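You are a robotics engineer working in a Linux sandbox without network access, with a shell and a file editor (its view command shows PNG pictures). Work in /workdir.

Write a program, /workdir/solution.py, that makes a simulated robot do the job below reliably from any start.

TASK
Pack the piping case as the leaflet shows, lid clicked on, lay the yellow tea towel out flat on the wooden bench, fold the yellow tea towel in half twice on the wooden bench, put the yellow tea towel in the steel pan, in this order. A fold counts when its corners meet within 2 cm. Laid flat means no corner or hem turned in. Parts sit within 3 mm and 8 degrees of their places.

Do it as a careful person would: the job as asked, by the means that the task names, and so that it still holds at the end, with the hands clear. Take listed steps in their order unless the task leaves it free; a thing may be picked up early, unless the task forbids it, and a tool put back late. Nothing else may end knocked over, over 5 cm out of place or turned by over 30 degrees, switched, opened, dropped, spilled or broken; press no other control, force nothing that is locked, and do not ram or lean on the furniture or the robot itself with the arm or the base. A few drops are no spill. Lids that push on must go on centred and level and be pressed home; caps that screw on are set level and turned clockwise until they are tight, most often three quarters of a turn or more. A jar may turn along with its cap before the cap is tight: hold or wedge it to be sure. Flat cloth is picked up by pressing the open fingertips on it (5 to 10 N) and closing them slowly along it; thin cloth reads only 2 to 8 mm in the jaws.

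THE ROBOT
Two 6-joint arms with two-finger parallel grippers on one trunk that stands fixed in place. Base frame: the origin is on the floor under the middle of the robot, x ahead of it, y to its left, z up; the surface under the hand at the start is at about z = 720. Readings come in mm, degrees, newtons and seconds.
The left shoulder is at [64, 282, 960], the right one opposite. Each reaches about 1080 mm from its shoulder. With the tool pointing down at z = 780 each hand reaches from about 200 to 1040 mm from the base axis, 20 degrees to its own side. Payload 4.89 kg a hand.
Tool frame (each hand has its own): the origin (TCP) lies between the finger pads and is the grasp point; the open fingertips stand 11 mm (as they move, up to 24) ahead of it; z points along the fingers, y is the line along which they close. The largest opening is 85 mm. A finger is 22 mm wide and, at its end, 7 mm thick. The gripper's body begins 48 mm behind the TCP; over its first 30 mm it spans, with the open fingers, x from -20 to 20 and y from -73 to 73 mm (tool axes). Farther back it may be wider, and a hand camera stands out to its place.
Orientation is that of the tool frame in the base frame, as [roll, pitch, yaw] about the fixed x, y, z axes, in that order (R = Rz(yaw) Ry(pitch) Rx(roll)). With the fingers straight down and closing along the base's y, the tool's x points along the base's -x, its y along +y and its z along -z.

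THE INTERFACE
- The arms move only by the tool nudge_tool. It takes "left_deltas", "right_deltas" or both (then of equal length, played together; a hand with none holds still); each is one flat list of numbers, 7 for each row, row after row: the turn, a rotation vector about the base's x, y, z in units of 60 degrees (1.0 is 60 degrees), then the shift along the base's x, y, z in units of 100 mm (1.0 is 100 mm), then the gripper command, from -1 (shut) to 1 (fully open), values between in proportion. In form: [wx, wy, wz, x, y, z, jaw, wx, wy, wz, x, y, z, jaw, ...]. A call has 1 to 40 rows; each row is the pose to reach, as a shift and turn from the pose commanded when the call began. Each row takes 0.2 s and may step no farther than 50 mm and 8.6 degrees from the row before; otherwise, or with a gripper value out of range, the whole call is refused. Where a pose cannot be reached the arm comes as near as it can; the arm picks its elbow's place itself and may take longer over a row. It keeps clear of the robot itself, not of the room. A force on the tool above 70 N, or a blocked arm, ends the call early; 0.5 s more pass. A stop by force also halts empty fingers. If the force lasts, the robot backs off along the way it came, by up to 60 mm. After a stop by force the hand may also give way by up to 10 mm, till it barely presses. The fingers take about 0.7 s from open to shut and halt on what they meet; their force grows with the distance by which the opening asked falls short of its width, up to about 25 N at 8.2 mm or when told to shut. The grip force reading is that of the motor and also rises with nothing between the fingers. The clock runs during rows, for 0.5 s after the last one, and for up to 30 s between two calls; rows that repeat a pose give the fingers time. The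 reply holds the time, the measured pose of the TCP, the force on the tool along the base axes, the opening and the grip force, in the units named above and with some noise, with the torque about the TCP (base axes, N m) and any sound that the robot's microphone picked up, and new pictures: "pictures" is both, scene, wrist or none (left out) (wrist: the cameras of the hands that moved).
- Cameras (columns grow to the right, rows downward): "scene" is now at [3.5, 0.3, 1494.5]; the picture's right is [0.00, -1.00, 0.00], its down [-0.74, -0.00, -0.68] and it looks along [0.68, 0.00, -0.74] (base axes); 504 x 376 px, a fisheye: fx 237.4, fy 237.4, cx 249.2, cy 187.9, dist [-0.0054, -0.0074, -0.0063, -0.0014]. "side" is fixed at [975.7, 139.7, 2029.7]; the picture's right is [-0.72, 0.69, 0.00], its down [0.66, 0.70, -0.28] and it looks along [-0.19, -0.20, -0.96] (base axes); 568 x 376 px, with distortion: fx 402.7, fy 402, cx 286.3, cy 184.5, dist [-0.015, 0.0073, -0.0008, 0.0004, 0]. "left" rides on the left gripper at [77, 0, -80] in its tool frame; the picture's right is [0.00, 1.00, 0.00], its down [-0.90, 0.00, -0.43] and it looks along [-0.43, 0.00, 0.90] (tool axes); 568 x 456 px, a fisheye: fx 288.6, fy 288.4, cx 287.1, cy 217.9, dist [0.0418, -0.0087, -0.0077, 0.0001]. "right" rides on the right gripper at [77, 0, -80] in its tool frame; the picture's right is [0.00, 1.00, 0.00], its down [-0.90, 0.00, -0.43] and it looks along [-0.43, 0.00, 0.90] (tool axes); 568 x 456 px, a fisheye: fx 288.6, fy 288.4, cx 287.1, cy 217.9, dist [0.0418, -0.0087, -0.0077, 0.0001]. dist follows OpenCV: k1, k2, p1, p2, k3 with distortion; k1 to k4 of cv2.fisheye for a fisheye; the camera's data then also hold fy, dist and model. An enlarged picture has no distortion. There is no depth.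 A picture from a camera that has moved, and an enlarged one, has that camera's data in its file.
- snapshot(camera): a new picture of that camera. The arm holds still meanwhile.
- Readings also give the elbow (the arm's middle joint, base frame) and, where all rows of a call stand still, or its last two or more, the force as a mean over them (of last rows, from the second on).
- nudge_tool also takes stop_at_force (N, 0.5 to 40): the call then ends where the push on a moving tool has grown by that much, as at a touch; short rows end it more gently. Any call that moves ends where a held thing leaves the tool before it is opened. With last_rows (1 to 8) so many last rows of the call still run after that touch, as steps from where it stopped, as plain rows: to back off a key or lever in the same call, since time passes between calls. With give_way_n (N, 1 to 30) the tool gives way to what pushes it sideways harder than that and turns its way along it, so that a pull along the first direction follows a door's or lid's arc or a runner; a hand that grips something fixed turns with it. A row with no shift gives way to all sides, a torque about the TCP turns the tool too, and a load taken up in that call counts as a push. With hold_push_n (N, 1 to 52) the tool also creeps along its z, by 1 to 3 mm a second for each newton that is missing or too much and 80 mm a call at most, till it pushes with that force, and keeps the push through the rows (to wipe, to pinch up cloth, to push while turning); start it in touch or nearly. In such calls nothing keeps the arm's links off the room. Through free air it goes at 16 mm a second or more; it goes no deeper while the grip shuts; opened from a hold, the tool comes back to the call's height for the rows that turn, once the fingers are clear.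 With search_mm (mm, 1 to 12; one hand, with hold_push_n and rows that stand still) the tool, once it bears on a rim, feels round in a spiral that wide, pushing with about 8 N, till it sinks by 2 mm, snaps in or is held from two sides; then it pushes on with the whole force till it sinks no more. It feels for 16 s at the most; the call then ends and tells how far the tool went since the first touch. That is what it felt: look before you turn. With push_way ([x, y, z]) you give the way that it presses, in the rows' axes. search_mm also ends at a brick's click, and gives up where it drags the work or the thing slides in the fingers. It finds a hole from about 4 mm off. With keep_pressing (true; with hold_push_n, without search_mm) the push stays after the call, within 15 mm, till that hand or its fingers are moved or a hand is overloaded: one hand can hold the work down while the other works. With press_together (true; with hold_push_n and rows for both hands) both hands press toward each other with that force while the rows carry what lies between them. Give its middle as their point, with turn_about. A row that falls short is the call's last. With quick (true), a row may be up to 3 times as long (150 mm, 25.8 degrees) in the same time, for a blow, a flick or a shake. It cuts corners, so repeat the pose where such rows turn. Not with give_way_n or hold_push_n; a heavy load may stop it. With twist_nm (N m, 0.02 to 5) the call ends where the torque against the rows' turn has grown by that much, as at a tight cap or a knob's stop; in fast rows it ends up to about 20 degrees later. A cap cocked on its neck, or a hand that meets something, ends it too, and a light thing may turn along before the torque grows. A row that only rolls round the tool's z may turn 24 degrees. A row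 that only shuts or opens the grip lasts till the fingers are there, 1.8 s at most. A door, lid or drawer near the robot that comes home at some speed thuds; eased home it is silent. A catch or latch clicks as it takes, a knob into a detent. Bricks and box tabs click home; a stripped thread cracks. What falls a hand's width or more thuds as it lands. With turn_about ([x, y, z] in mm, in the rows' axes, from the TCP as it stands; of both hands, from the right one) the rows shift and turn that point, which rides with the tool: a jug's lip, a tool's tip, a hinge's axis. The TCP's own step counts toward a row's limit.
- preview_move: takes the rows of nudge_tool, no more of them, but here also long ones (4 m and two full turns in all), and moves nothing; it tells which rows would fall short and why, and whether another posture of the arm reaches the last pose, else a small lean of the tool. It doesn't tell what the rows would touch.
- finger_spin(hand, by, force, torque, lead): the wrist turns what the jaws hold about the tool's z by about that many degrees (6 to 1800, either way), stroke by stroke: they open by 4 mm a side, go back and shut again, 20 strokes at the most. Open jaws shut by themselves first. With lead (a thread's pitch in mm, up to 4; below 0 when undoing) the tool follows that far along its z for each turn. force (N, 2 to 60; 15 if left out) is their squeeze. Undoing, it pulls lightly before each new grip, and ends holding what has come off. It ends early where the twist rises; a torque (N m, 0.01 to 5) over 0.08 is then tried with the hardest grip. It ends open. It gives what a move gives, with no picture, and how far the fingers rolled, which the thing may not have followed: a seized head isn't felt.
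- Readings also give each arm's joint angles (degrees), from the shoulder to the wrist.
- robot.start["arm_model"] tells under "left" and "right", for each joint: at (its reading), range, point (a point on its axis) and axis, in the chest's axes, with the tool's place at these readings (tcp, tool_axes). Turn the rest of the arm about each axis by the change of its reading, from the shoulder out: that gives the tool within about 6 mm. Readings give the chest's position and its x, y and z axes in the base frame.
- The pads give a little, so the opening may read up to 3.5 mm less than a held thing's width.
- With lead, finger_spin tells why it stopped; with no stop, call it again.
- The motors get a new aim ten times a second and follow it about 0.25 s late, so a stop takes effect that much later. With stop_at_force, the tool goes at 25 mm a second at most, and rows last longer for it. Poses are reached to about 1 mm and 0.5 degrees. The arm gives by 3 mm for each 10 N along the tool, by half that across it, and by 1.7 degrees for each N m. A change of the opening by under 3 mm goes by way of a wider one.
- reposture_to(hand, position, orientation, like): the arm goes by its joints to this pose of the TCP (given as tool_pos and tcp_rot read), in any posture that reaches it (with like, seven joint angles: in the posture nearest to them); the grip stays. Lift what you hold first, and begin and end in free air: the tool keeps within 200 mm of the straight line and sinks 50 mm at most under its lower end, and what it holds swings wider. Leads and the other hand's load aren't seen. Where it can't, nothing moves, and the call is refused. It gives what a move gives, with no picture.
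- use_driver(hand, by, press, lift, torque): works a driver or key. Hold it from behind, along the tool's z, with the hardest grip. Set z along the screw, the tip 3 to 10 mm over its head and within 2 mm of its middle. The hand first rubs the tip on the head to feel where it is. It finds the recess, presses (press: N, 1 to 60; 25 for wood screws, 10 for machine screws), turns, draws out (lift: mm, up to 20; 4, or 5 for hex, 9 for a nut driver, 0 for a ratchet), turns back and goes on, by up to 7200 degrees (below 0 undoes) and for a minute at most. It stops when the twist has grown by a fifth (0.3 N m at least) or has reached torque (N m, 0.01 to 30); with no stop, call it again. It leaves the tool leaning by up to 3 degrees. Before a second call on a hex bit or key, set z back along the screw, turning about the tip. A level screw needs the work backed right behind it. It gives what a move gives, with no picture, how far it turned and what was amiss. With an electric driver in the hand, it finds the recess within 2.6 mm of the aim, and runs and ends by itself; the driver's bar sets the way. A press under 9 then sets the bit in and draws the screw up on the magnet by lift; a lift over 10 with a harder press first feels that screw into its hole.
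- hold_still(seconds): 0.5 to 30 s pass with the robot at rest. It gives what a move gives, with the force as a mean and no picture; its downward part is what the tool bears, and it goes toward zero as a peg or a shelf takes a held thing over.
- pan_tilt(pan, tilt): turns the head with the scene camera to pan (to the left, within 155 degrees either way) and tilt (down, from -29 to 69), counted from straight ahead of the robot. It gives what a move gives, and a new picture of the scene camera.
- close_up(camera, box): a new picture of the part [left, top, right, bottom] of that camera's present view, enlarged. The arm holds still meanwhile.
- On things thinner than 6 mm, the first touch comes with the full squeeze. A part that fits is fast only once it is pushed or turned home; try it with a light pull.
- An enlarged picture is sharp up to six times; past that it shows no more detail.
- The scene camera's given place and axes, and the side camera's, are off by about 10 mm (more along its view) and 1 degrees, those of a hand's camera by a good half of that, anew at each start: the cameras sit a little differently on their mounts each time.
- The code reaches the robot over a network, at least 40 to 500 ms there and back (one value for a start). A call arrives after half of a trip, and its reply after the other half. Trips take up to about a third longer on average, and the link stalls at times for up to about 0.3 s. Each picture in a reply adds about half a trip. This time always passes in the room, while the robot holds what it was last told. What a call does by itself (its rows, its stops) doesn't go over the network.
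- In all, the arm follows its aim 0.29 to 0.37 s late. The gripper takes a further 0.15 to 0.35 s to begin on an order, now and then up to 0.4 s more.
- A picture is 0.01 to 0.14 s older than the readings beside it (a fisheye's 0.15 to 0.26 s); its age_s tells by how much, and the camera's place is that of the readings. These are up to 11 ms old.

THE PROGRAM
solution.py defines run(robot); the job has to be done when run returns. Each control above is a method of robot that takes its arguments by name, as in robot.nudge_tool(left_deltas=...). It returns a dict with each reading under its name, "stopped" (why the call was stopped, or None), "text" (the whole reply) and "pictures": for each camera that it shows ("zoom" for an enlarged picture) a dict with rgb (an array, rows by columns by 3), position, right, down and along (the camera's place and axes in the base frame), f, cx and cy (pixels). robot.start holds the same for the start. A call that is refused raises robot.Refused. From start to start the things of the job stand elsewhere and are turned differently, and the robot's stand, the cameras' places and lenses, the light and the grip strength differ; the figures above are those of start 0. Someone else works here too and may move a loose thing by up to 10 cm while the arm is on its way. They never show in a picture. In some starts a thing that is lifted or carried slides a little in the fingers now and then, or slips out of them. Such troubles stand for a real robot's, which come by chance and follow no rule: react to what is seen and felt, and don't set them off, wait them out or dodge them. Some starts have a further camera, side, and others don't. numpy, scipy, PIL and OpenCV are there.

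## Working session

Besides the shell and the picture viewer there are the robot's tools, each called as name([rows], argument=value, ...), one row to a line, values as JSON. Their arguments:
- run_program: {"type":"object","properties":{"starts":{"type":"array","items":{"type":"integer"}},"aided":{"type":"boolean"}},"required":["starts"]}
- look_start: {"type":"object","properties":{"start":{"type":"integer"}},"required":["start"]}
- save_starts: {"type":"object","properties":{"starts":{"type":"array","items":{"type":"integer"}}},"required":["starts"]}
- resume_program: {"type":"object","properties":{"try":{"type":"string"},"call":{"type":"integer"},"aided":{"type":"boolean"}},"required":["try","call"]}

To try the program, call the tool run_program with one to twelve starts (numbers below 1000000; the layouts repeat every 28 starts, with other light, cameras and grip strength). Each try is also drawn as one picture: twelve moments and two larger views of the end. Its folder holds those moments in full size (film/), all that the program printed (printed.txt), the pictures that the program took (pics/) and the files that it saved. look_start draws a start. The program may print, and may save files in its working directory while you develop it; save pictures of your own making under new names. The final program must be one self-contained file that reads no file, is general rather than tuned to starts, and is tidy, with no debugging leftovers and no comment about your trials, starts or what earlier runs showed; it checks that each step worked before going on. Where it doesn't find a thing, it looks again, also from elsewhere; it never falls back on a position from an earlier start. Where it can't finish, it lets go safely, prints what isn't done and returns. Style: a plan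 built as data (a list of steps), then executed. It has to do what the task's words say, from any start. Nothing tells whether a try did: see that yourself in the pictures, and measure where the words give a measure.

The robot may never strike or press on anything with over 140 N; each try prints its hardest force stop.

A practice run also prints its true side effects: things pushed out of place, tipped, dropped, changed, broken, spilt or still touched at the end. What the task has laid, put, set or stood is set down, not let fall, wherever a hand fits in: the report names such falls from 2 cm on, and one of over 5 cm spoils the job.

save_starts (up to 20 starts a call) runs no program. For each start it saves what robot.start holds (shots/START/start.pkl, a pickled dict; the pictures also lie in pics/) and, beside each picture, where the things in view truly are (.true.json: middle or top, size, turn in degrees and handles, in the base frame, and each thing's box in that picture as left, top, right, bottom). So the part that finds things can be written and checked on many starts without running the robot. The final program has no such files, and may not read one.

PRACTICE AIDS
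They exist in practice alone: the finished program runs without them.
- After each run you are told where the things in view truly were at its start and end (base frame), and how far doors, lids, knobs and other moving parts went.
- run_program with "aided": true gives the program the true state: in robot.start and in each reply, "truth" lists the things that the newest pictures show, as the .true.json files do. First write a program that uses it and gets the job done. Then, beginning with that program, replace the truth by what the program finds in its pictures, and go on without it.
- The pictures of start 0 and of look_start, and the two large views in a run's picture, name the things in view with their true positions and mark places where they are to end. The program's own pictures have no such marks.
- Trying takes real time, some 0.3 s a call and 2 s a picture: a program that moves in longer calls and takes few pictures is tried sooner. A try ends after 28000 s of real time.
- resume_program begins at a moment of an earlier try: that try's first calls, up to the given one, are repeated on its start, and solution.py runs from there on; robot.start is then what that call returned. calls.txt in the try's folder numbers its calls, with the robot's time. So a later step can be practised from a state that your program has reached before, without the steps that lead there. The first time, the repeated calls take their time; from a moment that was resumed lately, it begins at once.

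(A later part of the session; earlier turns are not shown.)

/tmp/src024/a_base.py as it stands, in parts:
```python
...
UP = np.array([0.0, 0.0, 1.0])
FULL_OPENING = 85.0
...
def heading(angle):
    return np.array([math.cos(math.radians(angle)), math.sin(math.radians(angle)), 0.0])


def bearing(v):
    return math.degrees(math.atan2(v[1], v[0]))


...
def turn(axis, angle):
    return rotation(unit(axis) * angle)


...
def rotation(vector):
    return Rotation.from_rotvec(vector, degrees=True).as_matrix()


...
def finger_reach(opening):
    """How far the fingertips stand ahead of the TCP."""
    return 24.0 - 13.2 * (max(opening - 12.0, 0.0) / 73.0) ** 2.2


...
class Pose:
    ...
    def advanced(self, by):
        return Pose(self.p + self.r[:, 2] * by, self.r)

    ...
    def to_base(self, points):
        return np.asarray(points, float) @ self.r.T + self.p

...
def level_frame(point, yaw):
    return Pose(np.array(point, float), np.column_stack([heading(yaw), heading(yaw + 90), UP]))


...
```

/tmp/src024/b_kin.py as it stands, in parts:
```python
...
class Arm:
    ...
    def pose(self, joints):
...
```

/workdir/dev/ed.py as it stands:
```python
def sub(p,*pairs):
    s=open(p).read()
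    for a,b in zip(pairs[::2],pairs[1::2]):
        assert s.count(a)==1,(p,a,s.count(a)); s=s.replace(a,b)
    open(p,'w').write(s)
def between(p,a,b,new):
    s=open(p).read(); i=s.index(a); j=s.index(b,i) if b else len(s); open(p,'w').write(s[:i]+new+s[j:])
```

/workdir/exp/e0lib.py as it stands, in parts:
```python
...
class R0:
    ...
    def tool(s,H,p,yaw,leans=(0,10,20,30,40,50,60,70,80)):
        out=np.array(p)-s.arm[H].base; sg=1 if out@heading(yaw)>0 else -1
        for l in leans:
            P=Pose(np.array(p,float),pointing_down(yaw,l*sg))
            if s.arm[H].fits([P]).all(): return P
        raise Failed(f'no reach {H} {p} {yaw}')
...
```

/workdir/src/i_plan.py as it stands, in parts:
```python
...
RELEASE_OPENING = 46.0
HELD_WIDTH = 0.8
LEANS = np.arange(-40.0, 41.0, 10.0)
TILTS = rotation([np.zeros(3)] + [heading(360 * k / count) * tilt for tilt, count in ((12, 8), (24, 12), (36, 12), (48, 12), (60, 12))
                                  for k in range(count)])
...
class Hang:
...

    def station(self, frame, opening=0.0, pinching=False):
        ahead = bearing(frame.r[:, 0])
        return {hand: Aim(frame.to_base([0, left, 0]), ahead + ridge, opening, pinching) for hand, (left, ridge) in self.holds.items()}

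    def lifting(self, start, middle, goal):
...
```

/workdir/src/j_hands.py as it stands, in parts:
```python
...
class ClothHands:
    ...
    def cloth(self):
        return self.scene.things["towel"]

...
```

```bash
cd /workdir && cat src/d_rig.py && cat dev/t_kin.py dev/kinall.sh
```

```text
# ---------------------------------------------------------------- moving the robot

class Dropped(Failed):
    """What a hand held has left it."""


class Blocked(Failed):
    """A move is not possible, or did not get to its end."""


class OutOfReach(Blocked):
    """A move has ended short of a pose that the arm cannot take."""


@dataclass
class Outcome:
    touched: bool
    sounds: str


class Rig:
    """The robot's controls, with a record of where its arms are and what they have to keep clear of."""

    ARM_GAP, LINK_MARGIN = 14.0, 8.0

    def __init__(self, robot):
        self.robot = robot
        self.reading = robot.start
        self.arms = {hand: Arm(hand, robot.start) for hand in HANDS}
        self.opening = {hand: self.width(hand) if self.width(hand) > 8 else 0.0 for hand in HANDS}
        self.mounts = {camera: np.zeros(6) for camera in HANDS + ("scene",)}
        self.floor = 720.0
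        chest = np.array(robot.start["chest position"])
        self.things = {"trunk": Box(Pose(chest + [-40, 0, 0], np.eye(3)), np.array([200.0, 200.0, 1300.0]))}

    # ---- readings

    def pose(self, hand):
        axes = Rotation.from_euler("xyz", self.reading[hand + "_tcp_rot"], degrees=True).as_matrix()
        return Pose(np.array(self.reading[hand + "_tool_pos"], float), axes)

    def fingertips(self, hand):
        return self.pose(hand).advanced(finger_reach(self.width(hand))).p

    def width(self, hand):
        return float(self.reading[hand + "_gripper_width"])

    def squeeze(self, hand):
        return float(self.reading[hand + "_finger_force"])

    def spread(self, hand):
        """How far apart the fingers are, or are about to be."""
        return max(self.opening[hand], self.width(hand))

    def force(self, hand):
        return np.array(self.reading.get(hand + "_mean force", self.reading[hand + "_ft_force"]), float)

    def picture(self, camera):
        return self.robot.snapshot(camera=camera)["pictures"][camera]

    def look(self, camera):
        """A new picture, with the robot's own parts marked as hidden."""
        return self.view_of(camera, self.picture(camera))

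    def close_up(self, camera, box, masked=True):
        reply = self.robot.close_up(camera=camera, box=[int(round(v)) for v in box])
        return self.view_of(camera, reply["pictures"]["zoom"], masked)

    def view_of(self, camera, picture, masked=True):
        view = View(camera, picture, self.mounts[camera])
        for hand in HANDS:
            centres, radii = body_spheres(self.arms[hand], [self.pose(hand)], self.width(hand))
            view.hide(centres[0], radii)
        if masked and camera in HANDS:
            view.hide_gripper(self.pose(camera), self.width(camera), 1.5 if self.mounts[camera].any() else 8.0)
        return view

    # ---- what is in the way

    def clearance(self, hand, poses, opening=None, load=(), ignore=()):
        """For each pose, the least gap between the arm and the room."""
        opening = self.spread(hand) if opening is None else opening
        centres, radii = body_spheres(self.arms[hand], poses, opening, load)
        gaps = centres[..., 2] - self.floor
        if "bench" in ignore:
            gaps = np.where(radii > 7, gaps, np.inf)
        for name, box in self.things.items():
            if name not in ignore:
                gaps = np.minimum(gaps, box.distance(centres))
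        return (gaps - radii - self.LINK_MARGIN * (radii > 44)).min(1)

    def arm_gap(self, tracks):
        """For each row of the hands' tracks, the gap between the arms; a hand without a track stands still."""
        return gap_between(*(body_spheres(self.arms[hand], tracks.get(hand, [self.pose(hand)]), self.spread(hand))
                             for hand in HANDS))

    # ---- moves

    def play(self, rows, **options):
        """Sends rows of (pose, opening) for one hand or both, in as many calls as it takes."""
        origin = {hand: self.pose(hand) for hand in rows}
        count, done, sounds = len(next(iter(rows.values()))), 0, ""
        while done < count:
            first, done = done, done + 1
            while done < min(count, first + 40) and all(
                    np.linalg.norm(turn_between(origin[hand].r, rows[hand][done][0].r)) < 160 for hand in rows):
                done += 1
            deltas = {}
            for hand, track in rows.items():
                numbers = []
                for pose, opening in track[first:done]:
                    numbers += [*turn_between(origin[hand].r, pose.r) / 60, *(pose.p - origin[hand].p) / 100,
                                np.clip(2 * opening / FULL_OPENING - 1, -1, 1)]
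                    self.opening[hand] = opening
                deltas[hand + "_deltas"] = [float(v) for v in numbers]
                origin[hand] = pose
            reply = self.reading = self.robot.nudge_tool(pictures="none", **deltas, **options)
            sounds += str(reply.get("heard", ""))
            stopped = reply["stopped"] or ""
            if "held thing" in stopped:
                raise Dropped(stopped)
            if "as much as was asked" in stopped or (stopped and "search_mm" in options):
                return Outcome(True, sounds)
            if stopped:
                raise Blocked(stopped)
            if "out of reach" in reply["text"]:
                raise OutOfReach("a pose was out of reach")
        return Outcome(False, sounds)

    def move(self, tracks, speed=45.0, opening=None, settle=0, **options):
        """Follows waypoints, as many for each hand, at up to `speed` mm a row, easing in and out."""
        tracks = {hand: [self.pose(hand)] + list(track) for hand, track in tracks.items()}
        legs = np.max([[max(dist(a.p, b.p) / speed, np.linalg.norm(turn_between(a.r, b.r)) / 7.5, 1e-6)
                        for a, b in zip(track, track[1:])] for track in tracks.values()], 0)
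        marks = np.concatenate([[0], np.cumsum(legs)])
        easing = [0.4, 0.75] if speed > 12 and marks[-1] > 1.5 else []
        steps = easing + [1.0] * max(math.ceil(marks[-1] - 2 * sum(easing)), 0 if easing else 1) + easing[::-1]
        places = np.interp(np.cumsum(steps) / sum(steps) * marks[-1], marks, np.arange(len(marks)))
        rows = {}
        for hand, track in tracks.items():
            jaw = self.opening[hand] if opening is None else opening
            legs = np.minimum(places.astype(int), len(track) - 2)
            rows[hand] = [(track[k].toward(track[k + 1], s - k), jaw) for k, s in zip(legs, places)]
            rows[hand] += rows[hand][-1:] * settle
        return self.play(rows, **options)

    def shift(self, hand, by, **how):
        return self.move({hand: [self.pose(hand).shifted(by)]}, **how)

    def rise(self, hands, level):
        """Lifts these hands to a level, as straight up as their arms allow."""
        goals = {hand: [self._raised(self.arms[hand], self.pose(hand), level) or self.pose(hand).advanced(-60)] for hand in hands}
        with contextlib.suppress(OutOfReach):
            self.move(goals, 22.0)

    def jaws(self, hands, opening, over=1, wait=0, **options):
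        """Opens or shuts the fingers evenly over some rows, in place."""
        return self.play({hand: [(self.pose(hand), self.opening[hand] + (opening - self.opening[hand]) * min(k / over, 1))
                                 for k in range(1, over + wait + 1)] for hand in hands}, **options)

    def route(self, hand, goal, start=None, beside=None, margin=12.0, **how):
        """A clear way to goal, as low and direct as will do, with the other hand at `beside`; None if there is none."""
        arm, start, beside = self.arms[hand], start or self.pose(hand), beside or self.pose(other(hand))
        ends = self.clearance(hand, [start, goal], **how)
        if not arm.fits([goal])[0] or ends[1] < 0 or self.arm_gap({hand: [goal], other(hand): [beside]})[0] < self.ARM_GAP:
            return None
        detours = [(0, 0), (90, 0), (60, 120), (200, 60)]
        for (apart, aside), level in itertools.product(detours, self.floor + np.array([0, 90, 130, 180, 250, 330, 420])):
            vias = []
            for end in (start, goal):
                away = (end.advanced(-150).p - beside.advanced(-150).p) * [1, 1, 0]
                detour = (unit(away) * apart + [0, aside * arm.mirror[1], 0]) * (np.linalg.norm(away) < 450)
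                vias.append(self._raised(arm, end.shifted(detour), level))
            if not all(vias):
                continue
            path = [start] + line(start, vias[0]) + arm.swing(*vias) + line(vias[1], goal)
            needed = np.minimum(margin, [min(ends[k] + 0.15 * dist(q.p, end.p) - 1 for k, end in enumerate((start, goal)))
                                         for q in path])
            if arm.follows(path) and (self.clearance(hand, path, **how) >= needed).all():
                gaps = self.arm_gap({hand: path, other(hand): [beside]})
                if gaps.min() > min(self.ARM_GAP, gaps[0] - 2):
                    return path[1:]
        return None

    @staticmethod
    def _raised(arm, pose, level):
        """The pose lifted to a level, and drawn in or out as far as the arm needs to reach it."""
        if pose.p[2] >= level:
            return pose
        inward = unit((arm.base - pose.p) * [1, 1, 0])
        options = [Pose(at_height(pose.p + inward * by, level), pose.r) for by in (0, 20, 45, 80, 130, 200, -40, -90)]
        fits = arm.fits(options)
        return options[int(np.argmax(fits))] if fits.any() else None

    def travel(self, hand, goal, speed=45.0, opening=None, settle=0, **how):
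        """Goes to goal by a clear way; the other arm, if it holds nothing, withdraws first."""
        if self.is_empty(other(hand)):
            self.park(other(hand))
        path = self.route(hand, goal, opening=max(self.spread(hand), opening or 0), **how)
        if path is None:
            raise Blocked(f"the {hand} hand has no clear way")
        self.move({hand: path}, speed, opening, settle)

    def travel_to_any(self, options, opening=None, margin=15.0, speed=45.0, **how):
        """Goes to the first of these (hand, pose) that can be reached, and tells which hand went; else None."""
        usable = np.zeros(len(options), bool)
        for hand in HANDS:
            own = [k for k, option in enumerate(options) if option[0] == hand]
            if own:
                poses = [options[k][1] for k in own]
                usable[own] = self.arms[hand].fits(poses) & (self.clearance(hand, poses, opening, **how) > margin)
                if not self.is_empty(other(hand)):
                    usable[own] &= self.arm_gap({hand: poses}) > 2 * self.ARM_GAP
        for k in np.flatnonzero(usable)[:8]:
            try:
                self.travel(*options[k], speed, opening, settle=1, **how)
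                return options[k][0]
            except Blocked:
                continue
        return None

    def look_at(self, target, distance, hands=HANDS, yaw=None, slant=0.0, aim=14.0):
        """A picture of the target from as near to this view as a hand can get; None if no hand can."""
        ranked = []
        for hand in hands:
            away = np.asarray(target) - self.arms[hand].base
            for tilt in slant + np.arange(0, 60 - slant, 8.0):
                for swing in (0, 25, -25, 50, -50, 80, -80, 115, -115, 180):
                    for farther in (1.0, 1.2, 1.5, 2.0):
                        pose = camera_pose(target, distance * farther, (bearing(away) if yaw is None else yaw) + swing, tilt, aim)
                        cost = tilt + 0.25 * abs(swing) + 30 * farther + np.linalg.norm(away) / 25
                        ranked.append((cost, hand, pose))
        hand = self.travel_to_any([option[1:] for option in sorted(ranked, key=lambda option: option[0])], FULL_OPENING)
        return hand and self.look(hand)

    def is_empty(self, hand):
        return self.opening[hand] > 5

    def resting_pose(self, hand):
        arm = self.arms[hand]
        return Pose(arm.base + np.array([330, 170, 170]) * arm.mirror, pointing_down(20 * arm.mirror[1]))

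    def is_parked(self, hand):
        return dist(self.pose(hand).p, self.resting_pose(hand).p) < 10

    def park(self, hand):
        if not self.is_parked(hand):
            path = self.route(hand, self.resting_pose(hand))
            if path is None:
                raise Blocked(f"the {hand} hand has no clear way back")
            self.move({hand: path})
"""offline kinematic test of the towel pipeline with ideal cloth: python dev/t_kin.py N..."""
import sys
VERB='-v' in sys.argv
OUT=[]
VARIANT=int('-B' in sys.argv)
def log(*a):
    OUT.append(' '.join(map(str,a)))
    if VERB: print(*a)
exec(open('/workdir/dev/lib.py').read())
np.set_printoptions(suppress=True,linewidth=200,precision=1)
class KinRobot:
    def __init__(s,n):
        s.start=start(n); s.r=dict(s.start); s.time=0; s.rig=None; s.mingap=999; s.minclear=999
    def nudge_tool(s,pictures=None,**kw):
        rig=s.rig; r=dict(s.r); tr={}
        for h in HANDS:
            if h+'_deltas' not in kw: continue
            D=np.reshape(kw[h+'_deltas'],(-1,7)); P=rig.pose(h)
            st=np.diff(np.vstack([np.zeros(7),D]),axis=0)
            assert np.linalg.norm(st[:,3:6],axis=1).max()<=.5001 and max(np.linalg.norm(turn_between(rotation(a*60),rotation(b*60))) for a,b in zip(np.vstack([np.zeros(3),D[:-1,:3]]),D[:,:3]))<=8.6,('step',st)
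            tr[h]=[Pose(P.p+d[3:6]*100,rotation(d[:3]*60)@P.r) for d in D]
            if 'stop_at_force' in kw:
                if len([k for k in kw if 'deltas' in k])==2: pass
                else: tr[h]=[q for q in tr[h] if q.advanced(finger_reach(rig.opening[h])).p[2]-11*abs(q.r[2,0])>720] or [P]
        if len(tr)==2 and 'stop_at_force' in kw:
            ok=[k for k in range(len(tr['left'])) if dist(tr['left'][k].advanced(24).p,tr['right'][k].advanced(24).p)<=s.span] or [0]
            tr={h:tr[h][:ok[-1]+1] for h in tr}
        for h in tr:
            J,f,_=rig.arms[h].solve(*stacked(tr[h])); a=rig.arms[h]
            if not ((J>=a.low-[3,3,9,4,8,3])&(J<=a.high+[3,3,9,4,8,3])).all(): log('!! unreachable row',h,np.round(J[~f][0]))
            c=rig.clearance(h,tr[h],ignore=('bench','towel')).min(); s.minclear=min(s.minclear,c)
            Q=tr[h][-1]; w=(np.reshape(kw[h+'_deltas'],(-1,7))[-1,6]+1)*42.5
            r[h+'_tool_pos']=Q.p.tolist(); r[h+'_tcp_rot']=Rotation.from_matrix(Q.r).as_euler('xyz',degrees=True).tolist(); r[h+'_gripper_width']=max(w,7.); r[h+'_finger_force']=25.
        s.mingap=min(s.mingap,rig.arm_gap(tr).min()); s.time+=.2*len(next(iter(tr.values())))+.8
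        r['stopped']=None; r['text']=''; s.r=r; return r
def mkscene(n):
    rb=KinRobot(n); rig=Rig(rb); rb.rig=rig; sc=Scene(rig); T=truth(n); B=T['wooden bench']; yaw=B['yaw']-90; yaw=wrap(yaw,180) if abs(wrap(yaw,180))<44 else 45
    sc.bench=Box.standing(B['top'],yaw,BENCH,719); F=level_frame(at_height(B['top'],720)-heading(yaw)*347.5,yaw)
    t=T['piping case']; sc.things['case']=Box.standing(t['centre'],t['yaw'],CASE,720); sc.set_lid(level_frame(at_height(t['centre'],783),t['yaw']))
    t=T['towel pan']; b=Box.standing(t['top'],t['yaw'],PAN,720); sc.things['pan']=Tray(b.pose,b.size)
    sc.things['board']=Box.standing(F.to_base([314,335,0]),yaw,BOARD,720)
    foot=level_frame(F.to_base([448,70,0]),yaw); face=foot.r@turn([0,1,0],27); sl=265/math.cos(math.radians(27))
    sc.things['leaflet']=Box(Pose(foot.p+face@[10,0,sl/2],face),np.array([20.,480,sl])); sc.things["leaflet's back"]=Box.standing(foot.to_base([158,0,0]),yaw,(70,480,265),720)
    for nm,sd in (('fl',1),('fr',-1)): sc.things[nm]=Box.standing(sc.bench.pose.to_base([0,sd*1005,0]),yaw,(855,800,50),720)
    for h in HANDS:
        Q=rig.resting_pose(h); rb.r[h+'_tool_pos']=Q.p.tolist(); rb.r[h+'_tcp_rot']=Rotation.from_matrix(Q.r).as_euler('xyz',degrees=True).tolist()
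    rig.reading=rb.r
    return rb,rig,sc,T
def mkcloth(sc,polys):
    sh=sc.area(2.0); sh.frame.p[2]=722; m=np.zeros(sh.shape,np.uint8)
    for P in polys: cv2.fillPoly(m,[np.int32(sh.to_pixels(np.array(P))*16)],1,shift=4)
    sc.things['towel']=Cloth(sh,m>0,np.ones(sh.shape,bool),[]); return sc.things['towel']
Cloth.roughness=lambda *a:1.0
Cloth.edge_on_top=lambda s,c:0.006*((c.point[1]>s.middle[1])==('-L' in sys.argv))
def trial(n):
    rb,rig,sc,T=mkscene(n); H=ClothHands(rig,sc); sp=Spreader(H); fo=Folder(H); state={}
    t=T['yellow tea towel']; c=at_height(t['centre'],722); A=at_height(t['own_corners'][3],722); fr=level_frame(A,bearing(c-A))
    state['polys']=[c+circle(95),fr.to_base([(0,0,0),(90,90,0),(90,-90,0)])]; mkcloth(sc,state['polys'])
    rig.look=lambda cam:'view'; sc.find_towel=lambda v:mkcloth(sc,state['polys']); sc.find_pan=lambda v:True
    H.displacement=lambda *a:np.zeros(3)
    ost=H.stretch
    def stretch(l): rb.span=432 if l>440 else (366 if H.span>300 else 267); ost(l)
    H.stretch=stretch; olay=H.lay
    def lay(s,speed):
        olay(s,speed); F=s.lay.frame; d=s.hang.drop
        rect=lambda a,b,w:F.to_base([(a,-w/2,0),(b,-w/2,0),(b,w/2,0),(a,w/2,0)])
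        if d>450: P=[F.to_base([(0,0,0),(70,70,0),(350,90,0),(350,-90,0),(70,-70,0)])]
        elif d>340: P=[rect(0,410 if s.lay.height<10 else 300,311)]
        elif d==253: P=[rect(0,311 if s.lay.height<10 else 230,410)]
        elif d==232: P=[F.to_base([(0,69*k,0),(225,240*k,0),(225,-230*k,0)]) for k in (1,-1)]
        elif len(s.hang.holds)==2: P=[rect(0,d+1,311 if d>180 else 205)]
        else: P=[sc.things['pan'].pose.to_base([(-75,-100,0),(75,-100,0),(75,100,0),(-75,100,0)])]
        state['polys']=P
    H.lay=lay; t0=time.time(); res='OK'
    try:
        for f in (sp.lay_flat,fo.fold_once,fo.fold_twice,fo.put_in_pan): log('==',f.__name__); f()
    except Failed as e: res=repr(e)+' in '+f.__name__
    except Exception:
        import traceback; res=traceback.format_exc()[-500:]
    return f'{n} {res} cpu{time.time()-t0:.0f} move{rb.time:.0f} gap{rb.mingap:.0f} clear{rb.minclear:.0f} costs {[l.split()[1] for l in OUT if l.startswith("SCHEME")]} {[l for l in OUT if l.startswith(("TROUBLE","!!"))][:2]}'
for n in [int(a) for a in sys.argv[1:] if a.isdigit()]:
    OUT.clear(); print(trial(n),flush=True); open(f'/tmp/kin{n}.txt','w').write('\n'.join(OUT))
#!/bin/bash
# usage: [OPT=-L] kinall.sh N...
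export OMP_NUM_THREADS=1 OPENBLAS_NUM_THREADS=1
cd /workdir; printf '%s\n' "$@" | xargs -P2 -n1 python dev/t_kin.py $OPT 2>&1 | tr -d "'," | cut -c1-260 | sort -n
```

```bash
cd /workdir && awk '/lay the towel out flat/{f=1} f' runs/025_start100/log.txt | cut -c1-110 | grep -v '^TRUTH\|^  shift\|HEMS\|CORNERS' | awk '/^#/{printf "%s %s %s %s %s | ", $1,$2,$3,substr($4,1,2),$5; next} {print ""; print}' | cut -c1-900 | head -120; cat src/c_body.py | sed -n 1,70p
```

```text
===== lay the towel out flat
#215 t433 r586 nu l14 | #216 t438 r589 nu r20 | #217 t0 r591 sn right | 
  box (215.0, 275.0, 40.0) 0.72 white

  box (194.0, 106.0, 57.0) 0.88 pale

FLAT? [215. 184. 159. 202.] needs [169. 140. 214. 181.] blunt 33 wavy 33 area 0.298 room 90 1.0

  plan 40 40 4 [83, 81, 82, 84, 103] 1

SCHEME 81 {'left': ([866, 55, 721], 7)} [ 102. -112.] 90  130.0 0 {'l': [0, 0, 12, 24, 36, 36, 24, 12, 0, 0, 0
#218 t445 r599 nu r19 | #219 t451 r603 nu l23 | #220 t0 r605 sn left | #221 t453 r606 nu l5 | #222 t455 r611 nu l7 | #223 t460 r625 nu l9 | #224 t462 r629 nu l1 | 
  PINCH left 0 7.3 29.7
#225 t467 r651 nu l22 | #226 t472 r670 nu l22 | #227 t477 r683 nu r19 | #228 t0 r685 sn right | 
  box (215.0, 275.0, 40.0) 0.76 white

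  box (194.0, 106.0, 57.0) 0.27 pale

ENDS [([3, -45], 0.4)]

  plan 182 133 6 [106, 43, 45, 50] 2

SCHEME 43 {'right': ([724, -101, 721], -36)} [ 46. -48.] 0 edge 45.0 431 {'l': [0, 0, 0, 0, 0, 0, 0, 0, 0, 0, 
#229 t484 r701 nu r12 | #230 t0 r703 sn right | #231 t486 r708 nu r5 | #232 t488 r713 nu r7 | #233 t492 r723 nu r9 | #234 t493 r727 nu r1 | 
  PINCH right 0 2.4 28.9
#235 t498 r743 nu l18 | #236 t502 r754 nu l17 | 
  span 436 expected 431
#237 t503 r758 nu l2 | #238 t508 r773 nu l18 | #239 t511 r783 nu r4 | #240 t513 r789 nu r4 | #241 t516 r798 nu r13 | #242 t0 r800 sn right | 
  box (215.0, 275.0, 40.0) 0.59 white

  box (194.0, 106.0, 57.0) 0.47 pale

NEXT left [([-37, 80], 0.3, 286, np.float32(1.5))]

  plan 60 60 4 [182, 188, 191, 211, 224] 4

SCHEME 182 {'right': ([622, -21, 721], 220)} [438.  24.] 180  7.0 267 {'l': [0, 0, 0, 12, 36, 48, 48, 48, 24, 
#243 t525 r832 nu r7 | #244 t0 r834 sn right | #245 t527 r839 nu r5 | #246 t529 r846 nu r7 | #247 t534 r861 nu r9 | #248 t535 r866 nu r1 | 
  PINCH right 0 2.2 26.4
#249 t541 r886 nu l24 | #250 t544 r893 nu l28 | 
  span 282 expected 267
#251 t545 r897 nu l2 | #252 t550 r909 nu l18 | 
  SMOOTH left 36
#253 t552 r913 nu l5 | #254 t554 r920 nu l10 | #255 t556 r922 nu l1 | 
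  SMOOTH right 36
#256 t557 r926 nu r5 | #257 t560 r931 nu r10 | #258 t561 r934 nu r1 | #259 t563 r937 nu l4 | #260 t566 r940 nu l7 | #261 t570 r943 nu l17 | #262 t573 r946 nu r12 | #263 t0 r947 sn right | #264 t576 r949 nu r3 | #265 t0 r950 sn right | 
  box (215.0, 275.0, 40.0) 0.91 white

  box (194.0, 106.0, 57.0) 0.88 pale

FLAT? [420. 320. 416. 320.] needs [0. 0. 0. 0.] blunt 6 wavy 6 area 1.022 room 18 1.0

===== fold the towel in half

  plan 534 447 4 [30, 40, 45, 47, 36] 4

SCHEME 30 {'right': ([807, -140, 721], -87), 'left': ([792, 131, 721], -267)} [246.   0.] 180  6.0 272 {'l': [
#266 t586 r963 nu r19 | #267 t0 r965 sn right | #268 t589 r966 nu r5 | #269 t591 r968 nu r7 | #270 t596 r977 nu r9 | #271 t598 r981 nu r1 | 
  PINCH right 0 2.3 27.8
#272 t603 r993 nu l20 | #273 t605 r998 nu l5 | #274 t607 r1003 nu l7 | #275 t612 r1013 nu l9 | #276 t613 r1018 nu l1 | 
  PINCH left 0 2.3 33.5
#277 t617 r1030 nu l15 | #278 t622 r1041 nu l16 | #279 t624 r1048 nu l4 | #280 t626 r1049 nu l6 | #281 t631 r1052 nu l17 | #282 t636 r1056 nu r19 | #283 t0 r1058 sn right | 
  box (215.0, 275.0, 40.0) 0.86 white

  box (194.0, 106.0, 57.0) 0.74 pale

FOLD? [210. 210. 318. 318.] [3.  5.4 4.  3. ]

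===== fold the towel in half again

  plan 1696 1511 5 [109, 323, 108, 296, 109] 8

SCHEME 108 {'right': ([778, -41, 721], 0), 'left': ([622, -41, 721], 180)} [54. 32.] 0 edge 11.0 156 {'l': [10
#284 t651 r1086 nu r23 | #285 t0 r1087 sn right | #286 t654 r1089 nu r5 | #287 t656 r1092 nu r7 | #288 t659 r1101 nu r9 | #289 t661 r1105 nu r1 | 
  PINCH right 0 3.7 30.6
#290 t666 r1120 nu l22 | #291 t668 r1126 nu l5 | #292 t670 r1131 nu l7 | #293 t674 r1144 nu l9 | #294 t675 r1150 nu l1 | 
  PINCH left 0 3.9 28.1
#295 t682 r1183 nu l28 | #296 t688 r1215 nu l26 | #297 t692 r1232 nu l4 | #298 t695 r1234 nu l6 | #299 t700 r1238 nu l20 | #300 t703 r1240 nu r11 | #301 t0 r1242 sn right | 
  box (215.0, 275.0, 40.0) 0.76 white

  box (194.0, 106.0, 57.0) 0.67 pale

FOLD? [164. 164. 208. 214.] [ 8.3 -0.7 -0.6  5.4]

===== put the towel in the pan
#302 t708 r1247 nu r13 | #303 t0 r1249 sn right | 
  box (215.0, 275.0, 40.0) 0.85 white

  plan 4 2 1 [8, 28] 0

SCHEME 8 {'right': ([666, -95, 722], -177)} [ 241. -234.] -64  12.0 0 {'r': [0, 0, 0, 0, 0, 0, 0, 0, 0, 0, 0, 
#304 t712 r1252 nu r13 | #305 t0 r1254 sn right | #306 t715 r1255 nu r6 | #307 t717 r1259 nu r7 | #308 t721 r1275 nu r11 | #309 t723 r1284 nu r1 | 
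  PINCH right 0 11.4 36.2
#310 t730 r1315 nu r31 | #311 t736 r1339 nu r22 | #312 t739 r1352 nu r4 | #313 t741 r1359 nu r6 | #314 t745 r1361 nu r12 | #315 t0 r1363 sn right | 
  box (215.0, 275.0, 40.0) 0.27 pale

  box (194.0, 106.0, 57.0) 0.13 white

PAN? [[-79.0, 101.0], [-73.0, -105.0], [93.0, -98.0], [90.0, 110.0]]
#316 t749 r1367 nu r14 | 
# ---------------------------------------------------------------- keeping clear of things

@dataclass
class Box:
    pose: Pose
    size: np.ndarray

    @staticmethod
    def standing(xy, yaw, size, floor):
        return Box(Pose(at_height(xy, floor + size[2] / 2), turn(UP, yaw)), np.array(size, float))

    @property
    def yaw(self):
        return bearing(self.pose.r[:, 0])

    @property
    def top(self):
        return self.pose.p[2] + self.size[2] / 2

    def distance(self, points):
        """Signed distance of points from the box."""
        beyond = np.abs(self.pose.to_local(points)) - self.size / 2
        return np.linalg.norm(np.maximum(beyond, 0), axis=-1) + np.minimum(beyond.max(-1), 0)

    def plan_distance(self, points):
        """Signed distance from the box's outline, seen from above."""
        beyond = np.abs((np.asarray(points)[..., :2] - self.pose.p[:2]) @ self.pose.r[:2, :2]) - self.size[:2] / 2
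        return np.linalg.norm(np.maximum(beyond, 0), axis=-1) + np.minimum(beyond.max(-1), 0)

    def corners(self, margin=0.0):
        signs = np.array([[x, y, z] for x in (-1, 1) for y in (-1, 1) for z in (-1, 1)])
        return self.pose.to_base(signs * (self.size / 2 + margin))

    def outline(self, z=None):
        signs = np.array([[1, 1, 1], [-1, 1, 1], [-1, -1, 1], [1, -1, 1]])
        corners = self.pose.to_base(signs * self.size / 2)
        if z is not None:
            corners[:, 2] = z
        return corners


class Tray(Box):
    """A box that is open at the top."""

    def distance(self, points):
        return np.maximum(super().distance(points), -self.plan_distance(points) - 10)


@dataclass
class Cone:
    """A round thing, straight up to its shoulder and tapering from there; the pose is that of its foot."""

    pose: Pose
    radius: float
    shoulder: float
    height: float
    nose: float

    @property
    def axis(self):
        return self.pose.r[:, 2]

    @property
    def middle(self):
        return self.pose.advanced(self.height / 2).p

    def distance(self, points):
        local = self.pose.to_local(points)
        aside, along = np.hypot(local[..., 0], local[..., 1]) - self.radius, local[..., 2]
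        slope = math.atan2(self.radius - self.nose, self.height - self.shoulder)
```

```bash
cd /workdir && dev/sum.sh 025 98 | tail -32 | cut -c1-200; grep -n "def taken" -A16 src/g_survey.py; sed -n 70,115p src/c_body.py
```

```text
#### 98
===== lay the towel out flat
#215 t464 o0.32 z791 [100 289 144 125 191 238] F[160 169 184 136 ] b32 w32 a0.343 r-8
  S74 l [117 -48 ] 90  130.0 0 p2.4
#226 t506 o0.42 z867 [242 304 181 248 474 61] ENDS [[-40 -10] 0.3 [138 -88] 3.4 [22 90] 2.1]
  S55 r [45 32 ] 0 edge 120.0 431 p2.3 span453
#240 t548 o0.41 z860 [312 358 205 223 482 151] NEXT left [[1 -64] 0.8 346 8.5]
  S183 r [230 168 ] -90  7.0 366 p2.6 span376
  SMOOTH left 36
  SMOOTH right 36
#263 t622 o1.0 z726 [414 411 315 314 523 514] F[0 0 0 0 ] b7 w7 a1.028 r-14
  S89 rl [21 48 ] 0 edge 7.0 267 p2.5 p2.3 span267
  SMOOTH left 36
  SMOOTH right 36
#292 t713 o1.0 z727 [413 415 313 314 519 521] F[0 0 0 0 ] b9 w9 a1.03 r-3
===== fold the towel in half
  S48 lr [270 48 ] -180  6.0 271 p2.3 p2.3
#310 t783 o0.53 z735 [6 9 317 316 321 312]
FOLD? [210. 210. 314. 324.] [-1.3  6.7  3.8 -1.1]
===== fold the towel in half again
  S109 rl [21 40 ] 0 edge 11.0 156 p1.9 p2.9* p3.2** p3.1*** p2.7
FAILED Blocked('there is no way to lay the towel down')
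===== lay the towel out flat
#362 t953 o0.44 z755 [33 65 189 271 251 212]
  S233 lr [437 48 ] -180  7.0 267 p4.4 p5.1
!] w4.3 g39.8 r31 [976.1, -133.9, 1130.1] F[-0.3, 0.7, 0.3] w4.5 g39.7 stopped in row 12 (right hand): the force on the tool change span282
  SMOOTH left 36
  SMOOTH right 36
#393 t1039 o0.51 z744 [20 30 300 317 330 287] F[102 96 107 84 ] b27 w27 a0.53 r6
  S208 lr [437 48 ] -180  7.0 267 p11.3
TIMEUP
86:    def taken(self):
87-        """The part of the bench's level that is no free bench, the towel aside."""
88-        sheet = self.area(4.0)
89-        points = sheet.points() + UP * 4
90-        taken = self.bench.plan_distance(points) > 0
91-        for name, thing in self.things.items():
92-            if name != "towel":
93-                taken |= np.minimum(thing.plan_distance(points), thing.distance(points)) < (45 if name in self.loose_colours() else 1)
94-        return Region(sheet, taken)
95-
96-    def loose_colours(self):
97-        return [name for name in COLOURS if name not in self.packed]
98-
99-    def without(self, views, *names, margin=4.0):
100-        solids = [self.things[name].corners(margin) for name in names if name in self.things]
101-        return [view.without(solids) for view in views]
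102-
        slope = math.atan2(self.radius - self.nose, self.height - self.shoulder)
        aside = np.maximum(aside, aside * math.cos(slope) + (along - self.shoulder) * math.sin(slope))
        along = np.maximum(-along, along - self.height)
        return np.hypot(np.maximum(aside, 0), np.maximum(along, 0)) + np.minimum(np.maximum(aside, along), 0)

    def plan_distance(self, points):
        spread = self.radius + self.height / 4 * np.linalg.norm(self.axis[:2])
        return np.linalg.norm(np.asarray(points)[..., :2] - self.middle[:2], axis=-1) - spread

    def corners(self, margin=0.0):
        return self.pose.to_base(np.vstack([circle(self.radius + margin, -margin), circle(self.radius + margin, self.shoulder),
                                            circle(self.nose + margin, self.height + margin, 12)]))


def hand_spheres(opening):
    """The gripper and its camera as rows of x, y, z, radius in the tool frame."""
    end, half = finger_reach(opening), opening / 2
    finger = [(x, half + 3.5, end - 4.5, 4.5) for x in (-7, 0, 7)]
    finger += [(x, half + y, end - back, r) for x in (-6, 6) for y, back, r in ((5, 16, 5.5), (6, 29, 6.5))]
    finger += [(0, half + 9, end - 45, 12), (0, 22 + 0.8 * half, end - 62, 16), (0, 41 + 0.36 * half, -70, 20),
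               (0, 14, -72, 23), (22, 18, -94, 24), (-22, 18, -94, 24)]
    camera = [(80, 9, -88, 19), (80, -9, -88, 19), (52, 0, -104, 16)]
    stem = [(0, 0, -108, 38), (0, 0, -140, 39), (0, 0, -172, 40), (0, 0, -205, 42)]
    return np.array(finger + [(x, -y, z, r) for x, y, z, r in finger] + camera + stem, float)


def body_spheres(arm, poses, opening, load=()):
    """Centres (poses, spheres, 3) and radii of a whole arm; `load` holds spheres that ride with the tool."""
    p, r = stacked(poses)
    riding = np.vstack([hand_spheres(opening), np.reshape(load, (-1, 4))])
    centres, radii = [np.einsum("nij,sj->nsi", r, riding[:, :3]) + p[:, None]], [riding[:, 3]]
    places = arm.solve(p, r)[2]
    for first, last, shares, radius in ((0, 1, np.linspace(0, 1, 7), 66), (2, 3, np.linspace(0, 1, 9), 50),
                                        (3, 4, (0.4, 0.8, 1.15), 46), (4, 5, (0.5, 1.0, 1.2), 46)):
        for share in shares:
            centres.append(places[:, None, first] * (1 - share) + places[:, None, last] * share)
            radii.append([radius])
    return np.concatenate(centres, 1), np.concatenate(radii)


def gap_between(first, second):
    """For each pose, the least gap between two sets of spheres, leaving out the small ones."""
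    (a, ra), (b, rb) = first, second
    a, ra, b, rb = a[:, ra > 6], ra[ra > 6], b[:, rb > 6], rb[rb > 6]
    squares = np.sum(a * a, 2)[:, :, None] + np.sum(b * b, 2)[:, None] - 2 * a @ b.transpose(0, 2, 1)
    return (np.sqrt(np.maximum(squares, 0)) - ra[:, None] - rb).min((1, 2))
```

```bash
cd /workdir && rm -rf /tmp/src025 && cp -r src /tmp/src025 && cat dev/ed.py && cat > /tmp/e1.py <<'EOF'
exec(open('dev/ed.py').read())
P='src/i_plan.py'
between(P,'@dataclass\nclass Aim:','@dataclass\nclass Hang:','''@dataclass
class Aim:
    """Where a hand's fingertips are to be. The ridge of cloth between them runs along `yaw`, out to the cloth's edge,
    and the hand leans about it by the angle `lean`.

    In a pinch with an `anchor`, the finger on that side stays where it is, on the cloth, and the other comes from beside the cloth.
    A pinch has the layers that it is meant to take if its `thickness` is in this range.
    """

    point: np.ndarray
    yaw: float
    opening: float = 0.0
    pinching: bool = False
    anchor: np.ndarray = None
    thickness: tuple = (HELD_WIDTH, FULL_OPENING)
    lean: float = 0.0

    @staticmethod
    def of(tool, flip):
        """The aim that a shut hand meets in this pose."""
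        upright = Rotation.align_vectors([-UP], [tool.r[:, 2]])[0].as_matrix() @ tool.r
        return Aim(tool.advanced(finger_reach(0)).p, bearing(-upright[:, 0]) - flip)

    def tools(self, flip):
        """The tool poses that will do, as arrays, and a cost for each; `flip` tells on which side the camera is."""
        wished = turn(heading(self.yaw), self.lean) @ level_frame(self.point, self.yaw + flip).r * [-1, 1, -1]
        r = wished @ (LEANS if self.pinching else TILTS)
        off_lean, tilt = np.degrees([np.arcsin(abs(r[:, :, 2] @ wished[:, 1])), np.arccos(np.clip(r[:, :, 2] @ wished[:, 2], -1, 1))])
        first_touch = r[:, :, 0] * np.clip(-4 * r[:, 2:, 0], -1, 1) * [8, 8, 0] * self.pinching
        lift = 11 * abs(r[:, 2, 0]) + (self.opening / 2 + 7) * abs(r[:, 2, 1])
        p = self.point - first_touch + UP * lift[:, None] - r[:, :, 2] * finger_reach(self.opening)
        if self.lean:
            return p, r, 0.12 * tilt + off_lean * (1.2 if self.opening else 0.25)
        return p, r, tilt * (0.5 + tilt / 40 if self.opening else 0.12)


''')
sub(P,'LEANS = np.arange(-40.0, 41.0, 10.0)','LEANS = rotation(np.outer(np.arange(-40.0, 41.0, 10.0), [0, 1, 0]))')
sub(P,'''    def station(self, frame, opening=0.0, pinching=False):
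        ahead = bearing(frame.r[:, 0])
        return {hand: Aim(frame.to_base([0, left, 0]), ahead + ridge, opening, pinching) for hand, (left, ridge) in self.holds.items()}
''','''    def station(self, frame, opening=0.0, pinching=False, lean=0.0):
        return {hand: Aim(frame.to_base([0, left, 0]), bearing(frame.r[:, 0]) + ridge, opening, pinching, lean=lean * np.sign(ridge))
                for hand, (left, ridge) in self.holds.items()}
''')
between(P,'@dataclass\nclass Lay:','@dataclass\nclass Scheme:','''@dataclass
class Lay:
    """A way to lay hanging cloth down: its lower end comes to rest at the frame's origin, and the hands go along x.

    The cloth comes down `run_in` mm short of the origin, which may be beyond the bench's edge, and is drawn along from
    its first touch, lest its end be turned under. So much of it as is `heaped` is let straight down first. The hands end
    at `height`; a hem that leads is set down backwards. Hands that `lean` ahead spare the layers of a fold the bend that shifts them.
    """

    frame: Pose
    cost: float
    run_in: float
    height: float
    over_edge: bool = False
    heaped: float = 0.0
    hem_leads: bool = False
    lean: float = 0.0

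    @property
    def opening(self):
        """How far the fingers open at the end."""
        return 22.0 if self.lean else RELEASE_OPENING

    def at(self, ahead, left=0.0, up=0.0, turned=0.0):
        return level_frame(self.frame.to_base([ahead, left, up]), bearing(self.frame.r[:, 0]) + turned)

    def path(self, drop):
        low, top, drop = self.height, drop * 1.06 + 16, drop - self.heaped
        end = drop - low * (0.35 + 0.65 * low / drop)
        if self.over_edge:
            meeting = (0.5 if self.hem_leads else 0.12) * drop
            down = [(-self.run_in, (drop + meeting) / 2), (-self.run_in, meeting), (0.45 * drop, 0.1 * drop + 25 * self.hem_leads)]
        else:
            down = [(-0.6 * self.run_in, drop), (0.12 * drop - 0.2 * self.run_in, 0.88 * drop), (0.45 * drop, 0.57 * drop),
                    (min(0.8 * drop, drop - low), 0.22 * drop)]
        down = [(ahead, max(up, low)) for ahead, up in [(-self.run_in, top)] + down]
        last = [(end - 3, low + 20), (end - 9, low)] if self.hem_leads else [(end - 0.06 * drop, low + 0.04 * drop), (end, low)]
        if self.hem_leads and V['back']:
            last = [(end - 12, 52), (end - 40, low + 4), (end - 6, low)]
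        return [self.at(ahead, 0, up) for ahead, up in down + last]

    def stations(self, hang):
        first, *path, last = self.path(hang.drop)
        return [hang.station(first), *(hang.station(frame, lean=self.lean) for frame in path),
                hang.station(last, self.opening * (self.height < 40), lean=self.lean)]


''')
EOF
python /tmp/e1.py; grep -n "def turn\b\|def turn(\|def rotation\|def level_frame\|def pointing_down" -A4 src/a_base.py
```

```text
def sub(p,*pairs):
    s=open(p).read()
    for a,b in zip(pairs[::2],pairs[1::2]):
        assert s.count(a)==1,(p,a,s.count(a)); s=s.replace(a,b)
    open(p,'w').write(s)
def between(p,a,b,new):
    s=open(p).read(); i=s.index(a); j=s.index(b,i) if b else len(s); open(p,'w').write(s[:i]+new+s[j:])
56:def turn(axis, angle):
57-    return rotation(unit(axis) * angle)
58-
59-
60-def turn_between(r0, r1):
--
65:def rotation(vector):
66-    return Rotation.from_rotvec(vector, degrees=True).as_matrix()
67-
68-
69-def tilt_of(axis):
--
73:def pointing_down(yaw, lean=0.0):
74-    """Tool axes with the camera looking along `yaw`; a positive lean swings the fingers that way."""
75-    return turn(UP, yaw) @ turn([0, 1, 0], -lean) @ np.diag([-1.0, 1.0, -1.0])
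76-
77-
--
111:def level_frame(point, yaw):
112-    return Pose(np.array(point, float), np.column_stack([heading(yaw), heading(yaw + 90), UP]))
113-
114-
115-def stacked(poses):
```

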